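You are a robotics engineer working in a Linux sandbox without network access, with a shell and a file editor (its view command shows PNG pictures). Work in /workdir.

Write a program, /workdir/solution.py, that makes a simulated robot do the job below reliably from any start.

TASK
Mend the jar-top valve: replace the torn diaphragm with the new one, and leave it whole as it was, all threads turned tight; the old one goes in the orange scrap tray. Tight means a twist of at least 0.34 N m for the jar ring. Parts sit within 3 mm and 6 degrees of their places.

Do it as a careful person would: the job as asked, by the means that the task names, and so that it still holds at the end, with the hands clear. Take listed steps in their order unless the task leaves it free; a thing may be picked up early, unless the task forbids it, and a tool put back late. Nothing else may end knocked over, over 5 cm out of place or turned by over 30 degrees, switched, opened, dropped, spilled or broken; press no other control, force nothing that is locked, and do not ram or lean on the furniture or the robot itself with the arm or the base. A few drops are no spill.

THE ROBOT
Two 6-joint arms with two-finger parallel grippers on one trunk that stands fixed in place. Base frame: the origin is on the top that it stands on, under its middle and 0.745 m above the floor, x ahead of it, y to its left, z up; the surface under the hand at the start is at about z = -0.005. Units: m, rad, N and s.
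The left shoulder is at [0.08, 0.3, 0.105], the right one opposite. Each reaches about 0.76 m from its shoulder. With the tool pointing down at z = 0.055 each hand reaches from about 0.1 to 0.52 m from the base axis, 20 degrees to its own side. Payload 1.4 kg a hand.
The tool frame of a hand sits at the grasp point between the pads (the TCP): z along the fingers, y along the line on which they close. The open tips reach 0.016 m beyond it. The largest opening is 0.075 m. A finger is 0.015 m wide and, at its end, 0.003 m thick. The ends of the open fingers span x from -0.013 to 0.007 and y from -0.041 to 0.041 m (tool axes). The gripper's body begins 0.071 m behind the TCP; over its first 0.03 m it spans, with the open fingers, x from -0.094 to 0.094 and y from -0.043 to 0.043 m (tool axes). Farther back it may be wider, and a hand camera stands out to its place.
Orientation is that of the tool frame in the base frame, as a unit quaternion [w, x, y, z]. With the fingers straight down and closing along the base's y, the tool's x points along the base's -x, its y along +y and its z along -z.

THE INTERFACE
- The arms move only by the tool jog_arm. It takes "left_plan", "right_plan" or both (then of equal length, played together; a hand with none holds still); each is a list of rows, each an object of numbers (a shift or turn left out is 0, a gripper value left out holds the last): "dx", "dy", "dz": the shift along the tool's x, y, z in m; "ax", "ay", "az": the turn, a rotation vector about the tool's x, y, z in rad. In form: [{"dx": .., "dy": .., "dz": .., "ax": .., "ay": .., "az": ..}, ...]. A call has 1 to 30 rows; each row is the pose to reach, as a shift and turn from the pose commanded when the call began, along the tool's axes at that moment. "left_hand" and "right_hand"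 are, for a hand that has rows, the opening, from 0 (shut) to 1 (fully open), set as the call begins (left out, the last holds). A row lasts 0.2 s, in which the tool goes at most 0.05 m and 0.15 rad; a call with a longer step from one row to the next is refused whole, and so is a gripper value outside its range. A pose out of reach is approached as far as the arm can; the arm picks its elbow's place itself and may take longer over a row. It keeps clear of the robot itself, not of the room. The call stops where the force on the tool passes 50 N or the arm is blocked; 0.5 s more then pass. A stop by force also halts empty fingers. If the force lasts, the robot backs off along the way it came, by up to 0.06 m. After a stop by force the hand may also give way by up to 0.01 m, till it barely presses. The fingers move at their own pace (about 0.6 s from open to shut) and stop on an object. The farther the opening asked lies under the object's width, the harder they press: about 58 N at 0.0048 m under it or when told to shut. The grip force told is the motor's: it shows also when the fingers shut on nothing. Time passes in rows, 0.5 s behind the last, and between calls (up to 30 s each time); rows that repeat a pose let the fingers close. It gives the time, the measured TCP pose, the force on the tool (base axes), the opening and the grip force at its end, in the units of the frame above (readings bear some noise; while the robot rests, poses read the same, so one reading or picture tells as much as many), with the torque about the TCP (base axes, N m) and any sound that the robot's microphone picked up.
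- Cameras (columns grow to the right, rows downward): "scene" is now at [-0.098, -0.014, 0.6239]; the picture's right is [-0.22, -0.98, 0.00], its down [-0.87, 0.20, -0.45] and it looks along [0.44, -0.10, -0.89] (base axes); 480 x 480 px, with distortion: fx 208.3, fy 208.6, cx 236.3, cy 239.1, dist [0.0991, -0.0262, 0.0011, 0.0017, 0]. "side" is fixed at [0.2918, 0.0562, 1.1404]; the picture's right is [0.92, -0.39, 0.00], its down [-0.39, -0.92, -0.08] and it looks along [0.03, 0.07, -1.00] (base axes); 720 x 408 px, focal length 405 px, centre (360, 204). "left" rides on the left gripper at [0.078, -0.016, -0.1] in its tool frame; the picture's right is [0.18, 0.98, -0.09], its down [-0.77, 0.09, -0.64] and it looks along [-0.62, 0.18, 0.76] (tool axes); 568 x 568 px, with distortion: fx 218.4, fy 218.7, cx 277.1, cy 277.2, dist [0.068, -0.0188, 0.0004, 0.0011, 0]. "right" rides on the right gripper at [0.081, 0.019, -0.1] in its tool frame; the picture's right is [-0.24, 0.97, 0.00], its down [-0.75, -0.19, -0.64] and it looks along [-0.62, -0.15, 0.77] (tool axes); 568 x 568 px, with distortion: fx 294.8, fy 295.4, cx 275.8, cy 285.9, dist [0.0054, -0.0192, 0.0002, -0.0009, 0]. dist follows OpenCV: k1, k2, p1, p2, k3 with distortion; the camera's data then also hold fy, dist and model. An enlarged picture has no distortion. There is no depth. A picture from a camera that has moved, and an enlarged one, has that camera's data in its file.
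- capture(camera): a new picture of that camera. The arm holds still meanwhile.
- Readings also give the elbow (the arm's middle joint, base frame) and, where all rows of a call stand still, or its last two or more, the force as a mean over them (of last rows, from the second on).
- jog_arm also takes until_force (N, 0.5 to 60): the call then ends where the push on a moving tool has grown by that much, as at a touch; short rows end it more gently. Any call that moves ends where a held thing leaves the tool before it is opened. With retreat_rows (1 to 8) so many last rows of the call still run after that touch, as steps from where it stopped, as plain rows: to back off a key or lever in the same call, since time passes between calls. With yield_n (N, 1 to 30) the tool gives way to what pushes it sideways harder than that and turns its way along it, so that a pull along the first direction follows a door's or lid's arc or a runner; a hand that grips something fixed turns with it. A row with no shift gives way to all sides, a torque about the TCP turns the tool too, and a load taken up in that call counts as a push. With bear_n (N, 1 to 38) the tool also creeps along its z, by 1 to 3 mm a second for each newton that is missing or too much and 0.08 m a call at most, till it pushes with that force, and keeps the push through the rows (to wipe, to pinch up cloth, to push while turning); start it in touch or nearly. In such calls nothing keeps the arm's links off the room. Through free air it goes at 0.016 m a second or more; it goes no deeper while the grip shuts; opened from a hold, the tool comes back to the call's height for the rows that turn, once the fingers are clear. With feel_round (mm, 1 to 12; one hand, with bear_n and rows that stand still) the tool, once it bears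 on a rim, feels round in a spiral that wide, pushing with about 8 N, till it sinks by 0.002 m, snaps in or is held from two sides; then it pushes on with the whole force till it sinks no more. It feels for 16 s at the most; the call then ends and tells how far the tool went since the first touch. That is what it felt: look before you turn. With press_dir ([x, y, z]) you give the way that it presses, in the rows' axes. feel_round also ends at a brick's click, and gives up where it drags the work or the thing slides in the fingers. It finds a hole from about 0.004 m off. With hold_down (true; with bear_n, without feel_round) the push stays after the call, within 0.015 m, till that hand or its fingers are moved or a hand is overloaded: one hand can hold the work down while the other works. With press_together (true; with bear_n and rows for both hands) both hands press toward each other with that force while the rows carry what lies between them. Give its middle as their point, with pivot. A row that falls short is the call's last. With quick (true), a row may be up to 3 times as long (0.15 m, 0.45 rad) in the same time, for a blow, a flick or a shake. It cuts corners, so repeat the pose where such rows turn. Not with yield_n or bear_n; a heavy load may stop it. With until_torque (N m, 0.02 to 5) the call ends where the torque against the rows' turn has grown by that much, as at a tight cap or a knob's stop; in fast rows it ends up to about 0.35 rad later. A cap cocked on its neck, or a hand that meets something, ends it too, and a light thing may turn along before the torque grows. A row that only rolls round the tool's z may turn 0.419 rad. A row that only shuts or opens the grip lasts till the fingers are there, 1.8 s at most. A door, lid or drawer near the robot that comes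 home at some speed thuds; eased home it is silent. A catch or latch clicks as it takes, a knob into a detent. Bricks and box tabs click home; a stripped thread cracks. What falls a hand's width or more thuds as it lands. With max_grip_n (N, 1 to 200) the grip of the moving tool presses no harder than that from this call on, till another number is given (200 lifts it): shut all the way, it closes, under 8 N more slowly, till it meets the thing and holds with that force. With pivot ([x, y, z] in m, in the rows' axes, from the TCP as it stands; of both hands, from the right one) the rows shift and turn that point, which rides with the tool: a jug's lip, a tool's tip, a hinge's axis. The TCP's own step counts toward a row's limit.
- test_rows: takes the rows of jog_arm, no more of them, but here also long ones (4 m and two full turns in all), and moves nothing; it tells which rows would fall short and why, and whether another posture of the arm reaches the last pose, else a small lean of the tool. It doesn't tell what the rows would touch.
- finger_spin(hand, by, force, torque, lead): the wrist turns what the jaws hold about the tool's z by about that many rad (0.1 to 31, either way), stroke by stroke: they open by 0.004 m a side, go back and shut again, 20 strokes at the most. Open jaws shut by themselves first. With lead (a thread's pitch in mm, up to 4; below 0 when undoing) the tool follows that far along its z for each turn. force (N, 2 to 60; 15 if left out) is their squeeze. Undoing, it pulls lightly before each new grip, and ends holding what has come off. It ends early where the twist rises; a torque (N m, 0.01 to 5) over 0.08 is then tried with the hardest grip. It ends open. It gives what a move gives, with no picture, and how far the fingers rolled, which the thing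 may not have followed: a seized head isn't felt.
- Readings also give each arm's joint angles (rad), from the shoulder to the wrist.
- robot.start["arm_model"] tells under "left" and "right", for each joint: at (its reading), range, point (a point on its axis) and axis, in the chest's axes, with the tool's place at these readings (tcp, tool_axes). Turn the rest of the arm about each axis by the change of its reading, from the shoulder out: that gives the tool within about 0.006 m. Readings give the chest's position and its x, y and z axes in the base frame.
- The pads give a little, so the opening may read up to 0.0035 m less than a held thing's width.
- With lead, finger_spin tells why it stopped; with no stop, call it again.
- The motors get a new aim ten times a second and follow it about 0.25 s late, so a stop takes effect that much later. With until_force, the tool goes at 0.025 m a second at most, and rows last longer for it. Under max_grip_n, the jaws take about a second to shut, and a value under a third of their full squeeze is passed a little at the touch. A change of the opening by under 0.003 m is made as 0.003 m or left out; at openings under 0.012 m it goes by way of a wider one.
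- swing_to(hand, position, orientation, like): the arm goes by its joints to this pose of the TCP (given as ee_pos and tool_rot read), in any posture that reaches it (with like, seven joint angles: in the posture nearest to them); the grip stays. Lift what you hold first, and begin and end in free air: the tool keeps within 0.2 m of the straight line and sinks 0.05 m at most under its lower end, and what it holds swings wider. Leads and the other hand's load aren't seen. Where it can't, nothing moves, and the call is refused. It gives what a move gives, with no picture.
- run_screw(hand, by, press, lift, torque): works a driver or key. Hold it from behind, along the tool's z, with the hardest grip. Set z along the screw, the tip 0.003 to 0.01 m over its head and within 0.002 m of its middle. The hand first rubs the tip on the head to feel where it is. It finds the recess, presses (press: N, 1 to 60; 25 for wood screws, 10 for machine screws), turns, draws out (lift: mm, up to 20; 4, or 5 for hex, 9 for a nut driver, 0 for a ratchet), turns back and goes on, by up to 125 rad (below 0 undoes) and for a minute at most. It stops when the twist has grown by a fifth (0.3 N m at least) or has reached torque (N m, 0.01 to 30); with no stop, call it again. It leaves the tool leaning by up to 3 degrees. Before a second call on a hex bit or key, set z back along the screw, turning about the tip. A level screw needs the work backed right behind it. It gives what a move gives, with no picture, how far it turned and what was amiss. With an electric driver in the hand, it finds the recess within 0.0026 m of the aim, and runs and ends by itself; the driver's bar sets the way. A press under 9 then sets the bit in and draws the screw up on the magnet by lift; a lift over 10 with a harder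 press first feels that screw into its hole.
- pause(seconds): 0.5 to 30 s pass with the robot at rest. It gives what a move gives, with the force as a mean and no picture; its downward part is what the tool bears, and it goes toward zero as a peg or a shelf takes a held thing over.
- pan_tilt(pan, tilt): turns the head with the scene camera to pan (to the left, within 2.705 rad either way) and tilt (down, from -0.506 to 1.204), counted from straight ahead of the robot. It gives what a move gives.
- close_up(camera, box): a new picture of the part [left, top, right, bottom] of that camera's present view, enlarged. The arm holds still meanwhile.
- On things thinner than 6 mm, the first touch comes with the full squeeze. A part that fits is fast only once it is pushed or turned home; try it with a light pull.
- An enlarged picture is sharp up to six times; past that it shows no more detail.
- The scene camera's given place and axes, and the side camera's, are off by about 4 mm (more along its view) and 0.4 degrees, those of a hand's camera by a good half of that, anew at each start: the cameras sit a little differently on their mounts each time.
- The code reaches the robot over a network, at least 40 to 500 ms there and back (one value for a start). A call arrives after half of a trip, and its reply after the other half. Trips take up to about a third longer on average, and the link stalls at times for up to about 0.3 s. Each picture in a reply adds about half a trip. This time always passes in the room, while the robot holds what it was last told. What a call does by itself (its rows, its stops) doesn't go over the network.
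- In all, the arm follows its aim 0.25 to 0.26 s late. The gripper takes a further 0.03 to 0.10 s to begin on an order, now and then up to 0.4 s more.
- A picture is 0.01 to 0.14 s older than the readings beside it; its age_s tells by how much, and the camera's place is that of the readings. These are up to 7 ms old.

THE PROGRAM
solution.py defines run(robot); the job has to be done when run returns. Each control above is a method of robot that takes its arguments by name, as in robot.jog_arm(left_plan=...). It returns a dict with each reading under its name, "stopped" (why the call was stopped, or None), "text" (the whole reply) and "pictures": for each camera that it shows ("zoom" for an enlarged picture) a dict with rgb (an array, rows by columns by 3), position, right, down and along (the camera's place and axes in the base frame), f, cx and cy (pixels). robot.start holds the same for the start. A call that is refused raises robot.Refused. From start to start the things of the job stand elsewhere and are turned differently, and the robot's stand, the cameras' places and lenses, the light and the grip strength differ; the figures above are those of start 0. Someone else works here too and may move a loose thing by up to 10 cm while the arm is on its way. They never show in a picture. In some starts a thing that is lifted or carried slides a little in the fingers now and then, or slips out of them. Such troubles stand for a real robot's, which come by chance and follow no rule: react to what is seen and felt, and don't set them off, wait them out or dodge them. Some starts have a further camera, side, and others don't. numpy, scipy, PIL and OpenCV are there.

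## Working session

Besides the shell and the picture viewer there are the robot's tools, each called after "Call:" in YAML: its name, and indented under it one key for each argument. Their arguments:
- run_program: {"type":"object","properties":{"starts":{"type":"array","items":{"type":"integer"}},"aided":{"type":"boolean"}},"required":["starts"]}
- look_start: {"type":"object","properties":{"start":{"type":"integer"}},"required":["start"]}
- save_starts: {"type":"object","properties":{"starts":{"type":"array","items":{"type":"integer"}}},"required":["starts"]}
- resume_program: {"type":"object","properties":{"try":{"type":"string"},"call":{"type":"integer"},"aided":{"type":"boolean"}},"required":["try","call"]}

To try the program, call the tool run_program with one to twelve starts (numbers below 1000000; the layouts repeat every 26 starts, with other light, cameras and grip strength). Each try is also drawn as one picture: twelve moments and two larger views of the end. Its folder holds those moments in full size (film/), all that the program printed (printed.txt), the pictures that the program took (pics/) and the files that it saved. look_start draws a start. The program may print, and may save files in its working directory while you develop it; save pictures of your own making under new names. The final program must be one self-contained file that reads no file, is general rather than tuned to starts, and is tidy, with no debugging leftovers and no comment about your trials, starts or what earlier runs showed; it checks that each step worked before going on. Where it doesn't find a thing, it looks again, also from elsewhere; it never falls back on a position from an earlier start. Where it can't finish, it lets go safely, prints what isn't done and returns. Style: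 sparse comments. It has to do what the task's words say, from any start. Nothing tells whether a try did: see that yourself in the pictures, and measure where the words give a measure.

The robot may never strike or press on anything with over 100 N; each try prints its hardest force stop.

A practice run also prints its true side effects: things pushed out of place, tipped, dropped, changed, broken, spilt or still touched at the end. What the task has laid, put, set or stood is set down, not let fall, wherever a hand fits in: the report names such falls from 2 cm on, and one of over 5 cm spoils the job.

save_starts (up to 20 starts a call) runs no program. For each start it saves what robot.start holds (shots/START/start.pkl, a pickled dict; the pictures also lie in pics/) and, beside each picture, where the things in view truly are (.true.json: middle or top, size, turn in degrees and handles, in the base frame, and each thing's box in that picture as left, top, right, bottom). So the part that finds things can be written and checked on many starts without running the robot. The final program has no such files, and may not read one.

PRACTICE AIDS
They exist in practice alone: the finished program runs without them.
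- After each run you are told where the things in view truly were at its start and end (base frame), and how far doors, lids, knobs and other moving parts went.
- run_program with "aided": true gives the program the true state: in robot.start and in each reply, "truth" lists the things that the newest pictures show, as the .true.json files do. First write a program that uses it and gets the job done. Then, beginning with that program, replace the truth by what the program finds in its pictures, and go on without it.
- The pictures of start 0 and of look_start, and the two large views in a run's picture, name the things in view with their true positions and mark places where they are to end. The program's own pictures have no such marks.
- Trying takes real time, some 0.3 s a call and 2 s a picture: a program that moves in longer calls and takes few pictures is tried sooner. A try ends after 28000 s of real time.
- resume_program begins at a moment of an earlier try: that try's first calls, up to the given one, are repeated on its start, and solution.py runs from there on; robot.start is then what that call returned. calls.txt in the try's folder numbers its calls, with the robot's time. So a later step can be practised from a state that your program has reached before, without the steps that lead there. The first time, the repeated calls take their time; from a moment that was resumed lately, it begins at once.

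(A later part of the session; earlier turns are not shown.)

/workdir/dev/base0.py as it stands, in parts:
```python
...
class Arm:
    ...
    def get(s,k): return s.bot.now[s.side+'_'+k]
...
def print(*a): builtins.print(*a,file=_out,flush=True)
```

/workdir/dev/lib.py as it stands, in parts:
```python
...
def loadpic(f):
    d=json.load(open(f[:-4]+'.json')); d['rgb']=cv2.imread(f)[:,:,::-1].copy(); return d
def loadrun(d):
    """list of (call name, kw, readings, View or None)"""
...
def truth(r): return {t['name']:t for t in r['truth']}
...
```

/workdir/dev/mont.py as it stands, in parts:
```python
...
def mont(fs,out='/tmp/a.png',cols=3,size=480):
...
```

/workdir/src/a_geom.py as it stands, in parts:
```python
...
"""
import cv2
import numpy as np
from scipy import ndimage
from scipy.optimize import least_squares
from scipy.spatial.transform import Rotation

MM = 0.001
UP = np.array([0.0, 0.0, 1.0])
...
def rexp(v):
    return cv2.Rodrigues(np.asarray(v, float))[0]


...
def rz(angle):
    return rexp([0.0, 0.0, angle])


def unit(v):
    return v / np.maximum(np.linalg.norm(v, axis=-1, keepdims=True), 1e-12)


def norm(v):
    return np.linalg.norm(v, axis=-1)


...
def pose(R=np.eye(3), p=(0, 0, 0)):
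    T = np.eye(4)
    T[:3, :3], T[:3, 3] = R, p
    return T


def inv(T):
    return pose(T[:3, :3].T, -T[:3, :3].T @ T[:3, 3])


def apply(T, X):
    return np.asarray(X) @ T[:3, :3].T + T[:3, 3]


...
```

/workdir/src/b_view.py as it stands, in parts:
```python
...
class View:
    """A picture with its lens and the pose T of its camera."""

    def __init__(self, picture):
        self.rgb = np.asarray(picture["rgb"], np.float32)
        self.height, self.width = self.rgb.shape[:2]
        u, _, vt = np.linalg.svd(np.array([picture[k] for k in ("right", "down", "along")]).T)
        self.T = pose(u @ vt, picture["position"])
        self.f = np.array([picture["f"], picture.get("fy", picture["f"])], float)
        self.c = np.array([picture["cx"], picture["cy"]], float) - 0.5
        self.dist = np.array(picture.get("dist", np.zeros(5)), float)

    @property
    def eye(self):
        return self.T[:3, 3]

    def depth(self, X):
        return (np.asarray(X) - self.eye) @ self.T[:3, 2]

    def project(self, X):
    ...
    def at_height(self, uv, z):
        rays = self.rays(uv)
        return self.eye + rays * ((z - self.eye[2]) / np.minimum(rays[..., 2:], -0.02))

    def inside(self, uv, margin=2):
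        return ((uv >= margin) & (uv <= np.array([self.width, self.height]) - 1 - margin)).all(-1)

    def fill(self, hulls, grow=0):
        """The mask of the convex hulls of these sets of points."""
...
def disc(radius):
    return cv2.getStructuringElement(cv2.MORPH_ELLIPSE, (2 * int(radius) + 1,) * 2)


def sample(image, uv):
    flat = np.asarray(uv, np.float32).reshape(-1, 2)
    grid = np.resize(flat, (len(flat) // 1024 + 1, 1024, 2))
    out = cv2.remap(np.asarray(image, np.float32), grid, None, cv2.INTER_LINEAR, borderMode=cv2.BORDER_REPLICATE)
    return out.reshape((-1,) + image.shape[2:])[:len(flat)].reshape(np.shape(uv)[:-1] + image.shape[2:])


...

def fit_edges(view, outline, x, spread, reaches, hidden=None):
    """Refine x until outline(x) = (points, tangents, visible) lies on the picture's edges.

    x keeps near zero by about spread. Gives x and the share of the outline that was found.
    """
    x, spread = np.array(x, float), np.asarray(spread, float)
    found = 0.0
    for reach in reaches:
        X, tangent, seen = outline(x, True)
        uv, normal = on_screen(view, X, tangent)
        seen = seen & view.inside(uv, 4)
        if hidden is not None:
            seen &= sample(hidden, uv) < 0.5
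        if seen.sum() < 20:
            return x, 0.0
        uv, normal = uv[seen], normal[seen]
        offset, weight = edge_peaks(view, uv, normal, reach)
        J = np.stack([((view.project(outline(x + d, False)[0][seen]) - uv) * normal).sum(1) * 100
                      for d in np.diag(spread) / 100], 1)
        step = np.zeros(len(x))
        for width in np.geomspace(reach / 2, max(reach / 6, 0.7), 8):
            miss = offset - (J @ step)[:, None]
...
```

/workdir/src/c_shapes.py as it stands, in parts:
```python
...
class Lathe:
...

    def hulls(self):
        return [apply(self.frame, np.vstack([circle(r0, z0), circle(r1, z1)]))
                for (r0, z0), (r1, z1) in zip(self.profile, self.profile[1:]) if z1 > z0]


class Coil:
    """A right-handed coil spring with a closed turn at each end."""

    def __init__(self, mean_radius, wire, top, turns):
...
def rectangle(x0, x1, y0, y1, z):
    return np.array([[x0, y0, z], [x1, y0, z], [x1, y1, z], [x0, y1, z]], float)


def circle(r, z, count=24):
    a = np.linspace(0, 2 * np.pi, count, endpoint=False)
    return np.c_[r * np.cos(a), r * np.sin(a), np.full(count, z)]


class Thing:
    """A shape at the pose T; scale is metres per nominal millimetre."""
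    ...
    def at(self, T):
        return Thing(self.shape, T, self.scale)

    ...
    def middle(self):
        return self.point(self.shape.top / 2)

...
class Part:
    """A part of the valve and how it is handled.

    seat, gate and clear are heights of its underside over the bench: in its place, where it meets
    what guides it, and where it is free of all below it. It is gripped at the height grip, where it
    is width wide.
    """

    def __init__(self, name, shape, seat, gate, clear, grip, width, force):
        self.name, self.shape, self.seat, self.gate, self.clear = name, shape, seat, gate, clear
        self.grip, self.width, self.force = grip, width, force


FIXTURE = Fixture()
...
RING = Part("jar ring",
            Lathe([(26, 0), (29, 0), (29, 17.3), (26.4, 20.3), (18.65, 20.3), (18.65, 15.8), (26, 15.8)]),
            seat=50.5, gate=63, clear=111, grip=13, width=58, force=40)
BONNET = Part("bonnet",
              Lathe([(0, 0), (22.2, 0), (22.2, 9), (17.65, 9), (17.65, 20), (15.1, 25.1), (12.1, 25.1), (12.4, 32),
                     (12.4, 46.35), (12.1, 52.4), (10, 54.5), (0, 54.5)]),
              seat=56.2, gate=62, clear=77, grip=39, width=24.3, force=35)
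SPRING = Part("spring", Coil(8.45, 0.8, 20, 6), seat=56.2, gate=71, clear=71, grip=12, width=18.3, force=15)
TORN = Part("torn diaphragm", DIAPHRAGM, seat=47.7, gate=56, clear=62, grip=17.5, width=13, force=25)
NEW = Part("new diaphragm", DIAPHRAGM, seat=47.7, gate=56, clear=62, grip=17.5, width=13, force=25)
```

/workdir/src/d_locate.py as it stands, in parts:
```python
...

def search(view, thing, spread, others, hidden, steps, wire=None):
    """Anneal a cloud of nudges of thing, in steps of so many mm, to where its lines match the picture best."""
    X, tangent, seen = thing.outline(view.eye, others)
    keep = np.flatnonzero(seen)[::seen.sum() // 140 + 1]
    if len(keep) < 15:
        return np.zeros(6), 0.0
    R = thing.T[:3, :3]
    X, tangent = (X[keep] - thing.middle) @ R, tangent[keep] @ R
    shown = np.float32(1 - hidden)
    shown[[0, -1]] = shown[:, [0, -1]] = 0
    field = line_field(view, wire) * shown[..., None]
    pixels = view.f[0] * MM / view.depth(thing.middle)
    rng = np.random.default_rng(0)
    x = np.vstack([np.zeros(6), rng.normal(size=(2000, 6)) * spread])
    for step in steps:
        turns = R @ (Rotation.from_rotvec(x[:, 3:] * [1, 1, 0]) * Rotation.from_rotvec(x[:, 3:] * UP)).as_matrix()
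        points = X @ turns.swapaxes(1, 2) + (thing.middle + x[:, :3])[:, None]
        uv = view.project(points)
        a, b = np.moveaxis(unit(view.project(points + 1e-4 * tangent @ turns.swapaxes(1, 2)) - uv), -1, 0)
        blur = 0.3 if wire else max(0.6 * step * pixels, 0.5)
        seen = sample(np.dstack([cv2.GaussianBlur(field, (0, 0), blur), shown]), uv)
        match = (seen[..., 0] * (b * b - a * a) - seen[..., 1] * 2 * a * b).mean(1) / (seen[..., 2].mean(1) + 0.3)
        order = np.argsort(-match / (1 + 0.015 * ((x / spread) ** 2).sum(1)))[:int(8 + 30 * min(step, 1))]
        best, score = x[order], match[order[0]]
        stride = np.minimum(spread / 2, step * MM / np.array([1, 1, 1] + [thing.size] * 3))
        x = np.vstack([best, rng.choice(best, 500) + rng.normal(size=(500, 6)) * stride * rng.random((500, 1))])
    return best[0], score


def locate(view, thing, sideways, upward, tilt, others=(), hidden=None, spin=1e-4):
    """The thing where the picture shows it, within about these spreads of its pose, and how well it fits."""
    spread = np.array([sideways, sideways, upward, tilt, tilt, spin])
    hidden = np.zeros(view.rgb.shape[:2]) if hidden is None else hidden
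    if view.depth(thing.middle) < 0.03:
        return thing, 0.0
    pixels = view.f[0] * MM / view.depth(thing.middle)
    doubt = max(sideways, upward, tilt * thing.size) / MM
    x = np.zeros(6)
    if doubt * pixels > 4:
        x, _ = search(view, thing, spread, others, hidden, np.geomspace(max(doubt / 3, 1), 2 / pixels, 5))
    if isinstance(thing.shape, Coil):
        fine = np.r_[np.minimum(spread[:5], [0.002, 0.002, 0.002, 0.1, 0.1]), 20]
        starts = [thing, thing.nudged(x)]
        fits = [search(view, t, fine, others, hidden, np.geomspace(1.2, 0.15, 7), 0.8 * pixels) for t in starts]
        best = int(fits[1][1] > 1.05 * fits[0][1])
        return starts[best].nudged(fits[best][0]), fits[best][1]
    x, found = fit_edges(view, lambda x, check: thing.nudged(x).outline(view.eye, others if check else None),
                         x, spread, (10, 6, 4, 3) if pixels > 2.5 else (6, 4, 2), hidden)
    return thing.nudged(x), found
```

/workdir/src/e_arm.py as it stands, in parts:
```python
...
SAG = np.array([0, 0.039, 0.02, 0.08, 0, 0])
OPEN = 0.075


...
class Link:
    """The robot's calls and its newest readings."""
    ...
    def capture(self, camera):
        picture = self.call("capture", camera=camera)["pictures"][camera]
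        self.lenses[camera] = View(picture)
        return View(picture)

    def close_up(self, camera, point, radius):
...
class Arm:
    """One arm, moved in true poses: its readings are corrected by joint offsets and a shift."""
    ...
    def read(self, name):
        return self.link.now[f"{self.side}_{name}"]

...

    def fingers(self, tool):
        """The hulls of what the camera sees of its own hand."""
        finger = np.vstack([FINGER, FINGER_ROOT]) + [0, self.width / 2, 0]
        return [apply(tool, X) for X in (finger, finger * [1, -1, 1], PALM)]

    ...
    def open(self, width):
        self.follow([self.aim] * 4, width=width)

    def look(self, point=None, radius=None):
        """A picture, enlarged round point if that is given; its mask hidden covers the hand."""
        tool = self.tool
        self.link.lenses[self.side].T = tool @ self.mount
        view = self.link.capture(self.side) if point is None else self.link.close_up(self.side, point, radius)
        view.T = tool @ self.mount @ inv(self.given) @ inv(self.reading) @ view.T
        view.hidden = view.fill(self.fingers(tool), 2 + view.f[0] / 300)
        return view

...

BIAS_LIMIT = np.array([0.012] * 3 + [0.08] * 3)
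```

```bash
cd /workdir; python3 - <<'E'
s=open('src/e_arm.py').read()
s=s.replace("view.T = tool @ self.mount @ inv(self.given) @ inv(self.reading) @ view.T","view.T = tool @ self.mount")
s=s.replace("""        view = self.link.capture(self.side)
        self.mount = self.given = inv(self.reading) @ view.T
""","")
s=s.replace("\n\nBIAS_LIMIT = np.array([0.012] * 3 + [0.08] * 3)\n","").replace("OPEN = 0.075\n","BIAS_LIMIT = np.array([0.012] * 3 + [0.08] * 3)\nOPEN = 0.075\n")
open('src/e_arm.py','w').write(s)
s=open('src/b_view.py').read()
s=s.replace("""np.zeros(5)), float)
""","""np.zeros(5)), float)
        self.hidden = np.zeros(self.rgb.shape[:2], bool)
""")
s=s.replace("def fit_edges(view, outline, x, spread, reaches, hidden=None):","def fit_edges(view, outline, x, spread, reaches):")
s=s.replace("""        seen = seen & view.inside(uv, 4)
        if hidden is not None:
            seen &= sample(hidden, uv) < 0.5
""","""        seen = seen & view.inside(uv, 4) & (sample(view.hidden, uv) < 0.5)
""")
s=s.replace('''    """A picture with its lens and the pose T of its camera."""''','''    """A picture with its lens, the pose T of its camera and the mask of what the robot hides in it."""''')
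s=s.replace('''    def inside(self''','''    def pixels(self):
        return np.dstack(np.meshgrid(np.arange(self.width), np.arange(self.height)))

    def warmth(self, blur=0.8):
        """Red over blue, as a logarithm."""
        image = cv2.GaussianBlur(self.rgb, (0, 0), blur) + 12
        return np.log(image[..., 0] / image[..., 2])

    def inside(self''')
open('src/b_view.py','w').write(s)
s=open('src/d_locate.py').read()
s=s.replace("others, hidden, steps","others, steps").replace("1 - hidden","~view.hidden").replace("others=(), hidden=None, spin","others=(), spin").replace("    hidden = np.zeros(view.rgb.shape[:2]) if hidden is None else hidden\n","").replace("others, hidden, np","others, np").replace("(6, 4, 2), hidden)","(6, 4, 2))")
open('src/d_locate.py','w').write(s)
s=open('src/a_geom.py').read()
s=s.replace("from scipy.spatial.transform","from scipy.spatial import ConvexHull\nfrom scipy.spatial.transform").replace('import cv2\n','from itertools import product\n\nimport cv2\n')
open('src/a_geom.py','w').write(s)
s=open('src/c_shapes.py').read()
s=s.replace("grip, width, force):","grip, width, force, rests):").replace("self.grip, self.width, self.force = grip, width, force","self.grip, self.width, self.force, self.rests = grip, width, force, np.radians(rests)\n        self.enough = 0.12 if isinstance(shape, Coil) else 0.2")
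s=s.replace("force=40)","force=40, rests=(0, 90, 180))").replace("force=35)","force=35, rests=(0, 103))").replace("force=15)","force=15,\n              rests=(0, 90))").replace("force=25)","force=25,\n            rests=(0, 139, 180))").replace("is width wide.\n","is width wide. rests are the tilts at which it can lie on the bench.\n")
open('src/c_shapes.py','w').write(s)
E
cat > src/f_bench.py <<'E'
# ---------------------------------------------------------------- what is on the bench

# All poses are counted as if the bench lay at this height; the arms are calibrated to that.
BENCH = -0.005
CELL = 0.004
GRID = np.stack(np.meshgrid(np.arange(-0.25, 1.0, CELL), np.arange(-0.8, 0.8, CELL), BENCH, indexing="ij"), -1)[:, :, 0]
TRAY_WALL, TRAY_FLOOR = 0.029, 0.004


def slab(outline, height):
    """The hull over an outline, from the bench up."""
    return np.vstack([outline * [1, 1, 0] + UP * (BENCH + z) for z in (-0.01, height)])


def best_places(layers, yaws, count):
    """The poses on the bench that collect most from layers of (map, box in the pose's frame, weight)."""
    offsets = np.dstack(np.meshgrid(*[np.arange(-75, 76) * CELL] * 2, indexing="ij"))
    scores = []
    for yaw in yaws:
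        x, y = np.moveaxis(offsets @ rz(yaw)[:2, :2], -1, 0)
        score = 0
        for layer, (x0, x1, y0, y1), weight in layers:
            box = np.float32((abs(x) >= x0) & (abs(x) < x1) & (y >= y0) & (y < y1))
            score = score + weight * cv2.filter2D(np.float32(layer), -1, box / box.sum())
        scores.append(score)
    best, places = np.max(scores, 0), []
    for _ in range(count):
        cell = np.unravel_index(best.argmax(), best.shape)
        places.append(pose(rz(yaws[np.argmax([score[cell] for score in scores])]), GRID[cell]))
        best[norm(GRID - GRID[cell]) < 0.06] = -np.inf
    return places


def patches(mask, least):
    """The pixels (u, v) of each connected patch of at least that area, largest first."""
    labels, _ = ndimage.label(mask)
    areas = np.bincount(labels.ravel())
    return [np.argwhere(labels == i)[:, ::-1] for i in np.argsort(-areas) if i and areas[i] >= least]


class Obstacles:
    """Convex hulls, for telling how far balls keep from them."""

    def __init__(self, hulls):
        faces = [np.unique(ConvexHull(X).equations.round(4), axis=0) for X in hulls]
        self.faces, self.firsts = np.vstack(faces), np.cumsum([0] + [len(f) for f in faces[:-1]])

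    def room(self, balls):
        heights = balls[:, :3] @ self.faces[:, :3].T + self.faces[:, 3]
        return (np.maximum.reduceat(heights, self.firsts, 1).min(1) - balls[:, 3]).min()


class Bench:
    """Where everything is, as last seen. A part is seated in the valve, loose, or else not known."""

    def __init__(self, link, arms):
        self.link, self.arms = link, arms
        self.valve = self.tray = self.leaflet = self.bare = self.level = None
        self.seated, self.loose = [TORN, SPRING, BONNET, RING], {}
        head = link.lenses["scene"].eye
        self.stands = [slab(circle(0.056, 0), 0.022), np.vstack([circle(0.033, 0), circle(0.033, 0) + head])]
        for arm in arms:
            self.stands += [slab(rectangle(-0.045, 0.045, -0.106, 0.106, 0) + arm.base, 0.026),
                            slab(circle(0.05, 0) + arm.base, 0.16)]

    def in_valve(self, part, height=None):
        lift = (part.seat if height is None else height) * self.valve.scale
        return Thing(part.shape, self.valve.T @ pose(p=lift * UP), self.valve.scale)

    def thing(self, part):
        return self.in_valve(part) if part in self.seated else self.loose.get(part)

    def things(self, but=()):
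        """The valve and the parts, leaving out these parts; FIXTURE leaves out the valve with all in it."""
        parts = list(self.loose) if FIXTURE in but else self.seated + list(self.loose)
        return [self.valve] * (FIXTURE not in but) + [self.thing(part) for part in parts if part not in but]

    def obstacles(self, but=(), moving=None):
        hulls = self.stands + [self.leaflet]
        for thing in self.things(but):
            hulls += thing.hulls() if thing is self.valve else [np.vstack(thing.hulls())]
        if self.tray is not None:
            inner = self.tray + 0.008 * unit(self.tray.mean(0) - self.tray)
            hulls += [slab(np.vstack([self.tray[[i - 1, i]], inner[[i - 1, i]]]), TRAY_WALL) for i in range(4)]
        hulls += [np.vstack(arm.hulls()) for arm in self.arms if moving not in (arm, None)]
        return Obstacles(hulls)

    def scene(self, point=None, radius=None):
        view = self.link.capture("scene") if point is None else self.link.close_up("scene", point, radius)
        view.hidden = view.fill(self.stands + [hull for arm in self.arms for hull in arm.hulls()])
        return view

    def survey(self):
        """Find the bare bench, the leaflet and the valve in a picture of the whole scene."""
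        view = self.scene()
        uv = view.project(GRID)
        warmth = sample(view.warmth(), uv)
        self.level = np.percentile(warmth[norm(GRID - [0.2, 0, 0]) < 0.2], 35)
        covered = np.where(view.inside(uv), np.clip((warmth - self.level - 0.08) / 0.12, 0, 1), 1)
        self.bare = ~ndimage.binary_opening(covered > 0.7, disc(1))
        grey = np.log(sample(view.rgb.mean(2), uv) + 20)
        printed = np.minimum(abs(grey - cv2.GaussianBlur(grey, (0, 0), 3)) / 0.1, 1) * (sample(view.hidden, uv) < 0.5)
        self.find_leaflet(covered, printed)
        plate = [(covered, (0, 0.09, -0.04, 0.04), 1), (covered, (0, 0.09, -0.07, -0.05), -0.35),
                 (covered, (0.11, 0.13, -0.04, 0.04), -0.35), (covered, (0.04, 0.1, 0.055, 0.075), -0.3),
                 (printed, (0, 0.09, -0.04, 0.04), 0.5)]
        for T in best_places(plate, np.radians(np.arange(-180, 0, 7.5)), 4):
            if self.find_valve(T):
                return True
        return False

    def find_leaflet(self, covered, printed):
        """The leaflet stands on its front edge and leans back by 30 degrees."""
        sheet = [(covered, (0, 0.18, 0, 0.03), 1), (covered, (0, 0.18, -0.025, 0), -1),
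                 (covered, (0.24, 0.28, -0.01, 0.03), -0.3), (printed * covered, (0, 0.18, 0.05, 0.28), 1.5)]
        T = best_places(sheet, np.radians(np.arange(-150, -29, 3)), 1)[0]
        along = np.arange(-0.3, 0.3, CELL)
        cells = (apply(T, along[:, None] * [1, 0, 0] + [0, 0.016, 0]) - GRID[0, 0])[:, 1::-1] / CELL
        free = along[sample(covered, cells) < 0.5]
        left, right = free[free < -0.15].max(initial=-0.3) - 0.005, free[free > 0.15].min(initial=0.3) + 0.005
        self.leaflet = apply(T, [[x, y, z] for x in (left, right) for y, z in ((-0.012, 0), (0.155, 0.3), (0.22, 0))])

    def find_valve(self, T):
        view = self.scene(T[:3, 3] + 0.04 * UP, 0.15)
        fits = []
        for turn, scale in product((0, np.pi), (0.96 * MM, 1.04 * MM)):
            self.valve = Thing(FIXTURE, T @ pose(rz(turn)), scale)
            fits.append(locate(view, self.valve, 0.012, 0.015, 0.005, self.things()[1:], spin=0.07))
        valve, found = max(fits, key=lambda fit: fit[1])
        ratio = (BENCH - view.eye[2]) / (valve.T[2, 3] - view.eye[2])
        yaw = np.arctan2(valve.T[1, 0], valve.T[0, 0])
        self.valve = Thing(FIXTURE, pose(rz(yaw), view.eye + ratio * (valve.T[:3, 3] - view.eye)), ratio * valve.scale)
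        self.first_sight = view
        return found > 0.35

    def find_tray(self, view, level):
        """Take the tray's rim from the orange patch in view."""
        orange = (view.warmth() - level > 0.85) & ~view.hidden & ~view.fill([self.leaflet])
        if orange.sum() < 50:
            return False
        yellow = np.log((view.rgb[..., 1] + 12) / (view.rgb[..., 2] + 12))
        orange &= yellow > np.median(yellow[orange]) - 0.25
        for uv in patches(ndimage.binary_opening(orange, disc(1)), 50)[:3]:
            box = cv2.minAreaRect(np.float32(view.at_height(uv, BENCH + 0.8 * TRAY_WALL)[:, :2]))
            if 0.06 < min(box[1]) and max(box[1]) < 0.17:
                self.tray = np.c_[cv2.boxPoints(box), np.full(4, BENCH)]
                return True
        return False

    def strays(self, view, level, part):
        """Where view shows something unexplained of about the part's size."""
        warmth = view.warmth(1.2) - level
        metre = view.f[0] / max(view.depth(self.valve.middle), 0.1)
        hulls = [hull for thing in self.things([part]) for hull in thing.hulls()]
        odd = warmth > 0.6 if part is NEW else (warmth > 0.13) & ~view.fill(hulls, 0.004 * metre)
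        solid = [self.leaflet] + ([] if self.tray is None else [slab(self.tray, TRAY_WALL)])
        odd &= ~view.fill(solid, 0.003 * metre) & ~view.hidden
        odd = ndimage.binary_closing(odd, disc(0.004 * metre + 1))
        size = np.hypot(part.shape.radius, part.shape.top / 2) * self.valve.scale
        for uv in patches(odd, 0.25 * (size * metre) ** 2):
            centre, radius = cv2.minEnclosingCircle(np.float32(uv))
            point = view.at_height(centre, BENCH + 0.012)
            if 0.4 < radius * view.depth(point) / view.f[0] / size < 1.8 and norm(point) < 0.9:
                yield point

    def identify(self, view, part, point):
        """The part in the way of lying that fits view best near point, and how well."""
        fits, others = [], self.things([part])
        for tilt in part.rests:
            for yaw in np.radians(np.arange(0, 360, 30)) if 0 < tilt < 3 else [0]:
                thing = self.lying(part, rz(yaw) @ rexp([0, tilt, 0]), point)
                thing = self.lying(part, thing.T[:3, :3], view.at_height(view.project(point), thing.middle[2]))
                fits.append(locate(view, thing, 0.006, 0.003, 0.15 if 0 < tilt < 3 else 0.06, others))
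            if fits[0][1] > 2.3 * part.enough:
                break
        return max(fits, key=lambda fit: fit[1])

    def lying(self, part, R, point, floor=BENCH):
        """The part, turned by R, resting on the floor with its middle over point."""
        thing = Thing(part.shape, pose(R), self.valve.scale)
        return thing.at(pose(R, np.r_[(point - thing.middle)[:2], floor - np.vstack(thing.hulls())[:, 2].min()]))

    def spots(self, part, cost):
        """Bare places with room for the part and for the fingers, the cheapest first."""
        free = self.bare.copy()
        for other, thing in self.loose.items():
            if other is not part:
                free &= norm((GRID - thing.middle)[..., :2]) > thing.size + 0.012
        if self.tray is not None:
            free &= norm(GRID - self.tray.mean(0)) > 0.075
        places = GRID[ndimage.distance_transform_edt(free) * CELL > part.shape.radius * MM + 0.024]
        places = places[np.argsort(cost(places))]
        while len(places):
            yield places[0]
            places = places[norm(places - places[0]) > 0.03]


E
python3 - <<'E'
s=open('/workdir/src/e_arm.py').read()
s=s.replace('''    def fingers(self, tool):''','''    def hulls(self):
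        """The hulls of the hand, the forearm and the upper arm as they stand."""
        balls = self.balls(self.tool, self.width)
        groups = balls[:-5], balls[-5:], np.vstack([balls[-5], np.r_[self.chain.points[1], 0.05]])
        spokes = np.vstack([circle(1, 0, 8), UP, -UP])
        return [(group[:, None, :3] + group[:, None, 3:] * spokes).reshape(-1, 3) for group in groups]

    def fingers(self, tool):''')
open('/workdir/src/e_arm.py','w').write(s)
E
cat > /tmp/t15.py <<'E'
import sys; sys.path.insert(0,'dev')
from lib import *
class R: pass
ims=[]
for d in sorted(glob.glob('runs/009_*')):
    L,st=loadrun(d); r=R(); r.start=dict(st,pictures={c:loadpic(d+f'/pics/000_{c}.png') for c in ('scene','left','right')})
    link=Link(r); arms=[Arm(link,s) for s in ('left','right')]; b=Bench(link,arms)
    cap=[l for l in L if l[0]=='capture'][0]; link.now.update(cap[2]); zs=[l[3] for l in L if l[0]=='close_up']
    link.capture=lambda c:cap[3]; link.close_up=lambda *a:zs[1]
    t0=time.time(); ok=b.survey(); t=truth(st); v=b.scene(); ok2=b.find_tray(v,b.level); bo=t['valve bonnet']
    print(d,ok,ok2,round(time.time()-t0,1),(b.valve.T[:2,3]-bo['centre'][:2])*1e3,round(b.valve.scale*110.7/(bo['foot_top_z'][1]-t['leaflet']['foot_top_z'][0]),3),'tray',(b.tray.mean(0)[:2]-t['scrap tray']['centre'][:2])*1e3,'new',[((p-t['new diaphragm']['centre'])[:2]*1e3).round() for p in b.strays(v,b.level,NEW)])
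    im=v.rgb[...,::-1].astype(np.uint8).copy()
    for m,c in ((v.hidden,(0,0,255)),(v.fill([b.leaflet]),(0,255,255)),(v.fill(b.valve.hulls()+[slab(b.tray,.029)]),(0,255,0))): cv2.drawContours(im,cv2.findContours(m.astype(np.uint8),1,1)[0],-1,c,1)
    ims.append(im[40:400,60:420])
mont(ims,cols=4,size=380)
E
python3 /tmp/t15.py
```

```text
Traceback (most recent call last):
  File "/tmp/t15.py", line 11, in <module>
    print(d,ok,ok2,round(time.time()-t0,1),(b.valve.T[:2,3]-bo['centre'][:2])*1e3,round(b.valve.scale*110.7/(bo['foot_top_z'][1]-t['leaflet']['foot_top_z'][0]),3),'tray',(b.tray.mean(0)[:2]-t['scrap tray']['centre'][:2])*1e3,'new',[((p-t['new diaphragm']['centre'])[:2]*1e3).round() for p in b.strays(v,b.level,NEW)])
                                                                                                                                                                           ^^^^^^^^^^^
AttributeError: 'NoneType' object has no attribute 'mean'
```

```bash
cd /workdir; sed -i 's/^    print(d,ok/    if b.tray is None: b.tray=rectangle(0,.01,0,.01,0); print(sample(v.warmth(),v.project(t["scrap tray"]["centre"]))-b.level)\n    print(d,ok/' /tmp/t15.py; python3 /tmp/t15.py
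```

```text
1.4974926
runs/009_start1 False False 3.0 [ -42. -305.] 1.022 tray [-236.  183.] new []
runs/009_start11 True True 1.8 [ 0.26 -0.3 ] 1.004 tray [-4.   -2.92] new [array([-6., -2.]), array([-160.,   94.]), array([-169.,  -25.])]
1.8991046
runs/009_start14 False False 2.9 [  44. -305.] 0.932 tray [-341.  166.] new []
1.7810516
runs/009_start18 False False 2.9 [  93. -292.] 0.924 tray [-365.  278.] new []
2.049523
runs/009_start2 True False 1.7 [2.13 3.21] 1.032 tray [-301.  116.] new [array([ 2., -2.])]
1.8002415
runs/009_start20 False False 3.0 [-233. -591.] 1.012 tray [-355.  -84.] new [array([3., 1.])]
1.7090861
runs/009_start25 False False 3.0 [ -45. -305.] 0.966 tray [-288.  174.] new []
1.8833704
runs/009_start30 False False 2.9 [-102. -178.] 0.916 tray [-204.   15.] new []
1.8563361
runs/009_start31 False False 2.8 [260.74 132.01] 0.934 tray [-157.  197.] new []
2.091607
runs/009_start4 False False 2.8 [-102. -174.] 0.916 tray [-204.   15.] new []
1.5765449
runs/009_start7 False False 2.9 [ -52. -260.] 1.022 tray [-220.  181.] new []
runs/009_start8 True True 1.8 [11.02  8.74] 1.009 tray [ 6.7 -2.5] new [array([-490.,   68.]), array([-107., -343.]), array([ 5., 16.])]
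```

```bash
cd /workdir; python3 -c "
import cv2; im=cv2.imread('/tmp/a.png'); cv2.imwrite('/tmp/a.png',im[:380])"
```

```text
(no output)
```

View /tmp/a.png

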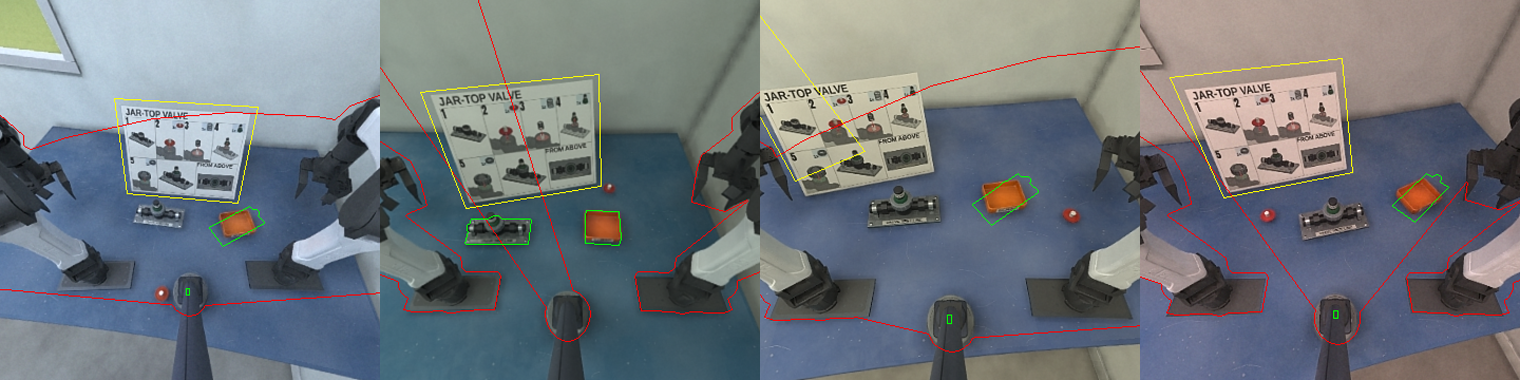

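```bash
cd /workdir; python3 - <<'E'
s=open('/workdir/src/f_bench.py').read()
s=s.replace('''        head = link.lenses["scene"].eye
        self.stands = [slab(circle(0.056, 0), 0.022), np.vstack([circle(0.033, 0), circle(0.033, 0) + head])]
''','''        mast = np.vstack([circle(0.033, 0), circle(0.033, 0) + link.lenses["scene"].eye * [1, 0.7, 0.7]])
        self.stands = [slab(circle(0.056, 0), 0.022), mast]
''')
open('/workdir/src/f_bench.py','w').write(s)
E
python3 /tmp/t15.py
```

```text
runs/009_start1 True True 1.8 [-0.38 -4.28] 1.0 tray [-3.31 -0.95] new [array([-0., -5.])]
runs/009_start11 True True 1.8 [ 0.18 -0.62] 1.001 tray [-4.   -2.92] new [array([-6., -2.]), array([-160.,   94.]), array([-169.,  -25.])]
runs/009_start14 True True 1.8 [-2.1   1.57] 1.001 tray [-4.47  1.89] new [array([-5.,  4.])]
runs/009_start18 True True 1.7 [-2.07  5.61] 1.014 tray [-3.8   5.92] new [array([-6.,  7.])]
runs/009_start2 True True 1.7 [1.91 3.56] 1.028 tray [-2.77 -1.19] new [array([ 2., -2.]), array([-287.,  158.]), array([-294.,   54.])]
runs/009_start20 True True 1.7 [ 7.87 -0.17] 1.001 tray [ 1.98 -0.74] new [array([3., 1.]), array([238., 226.]), array([165., 169.])]
runs/009_start25 True True 1.7 [ 3.54 -1.01] 1.016 tray [ 1.1  -1.52] new [array([  3., -13.])]
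runs/009_start30 True True 1.8 [-2.67  6.3 ] 1.012 tray [-3.44  3.84] new [array([-2.,  4.])]
runs/009_start31 True True 1.7 [-2.12  2.27] 1.006 tray [-1.88  1.45] new [array([-1., -0.])]
runs/009_start4 True True 1.8 [8.66 2.94] 1.009 tray [4.74 1.41] new [array([1., 2.])]
runs/009_start7 True True 1.7 [ 6.06 -2.64] 1.006 tray [ 2.64 -2.27] new [array([ 3., -5.])]
runs/009_start8 True True 1.7 [11.07  8.83] 1.008 tray [7.01 6.56] new [array([-490.,   68.]), array([8., 8.]), array([-107., -343.])]
```

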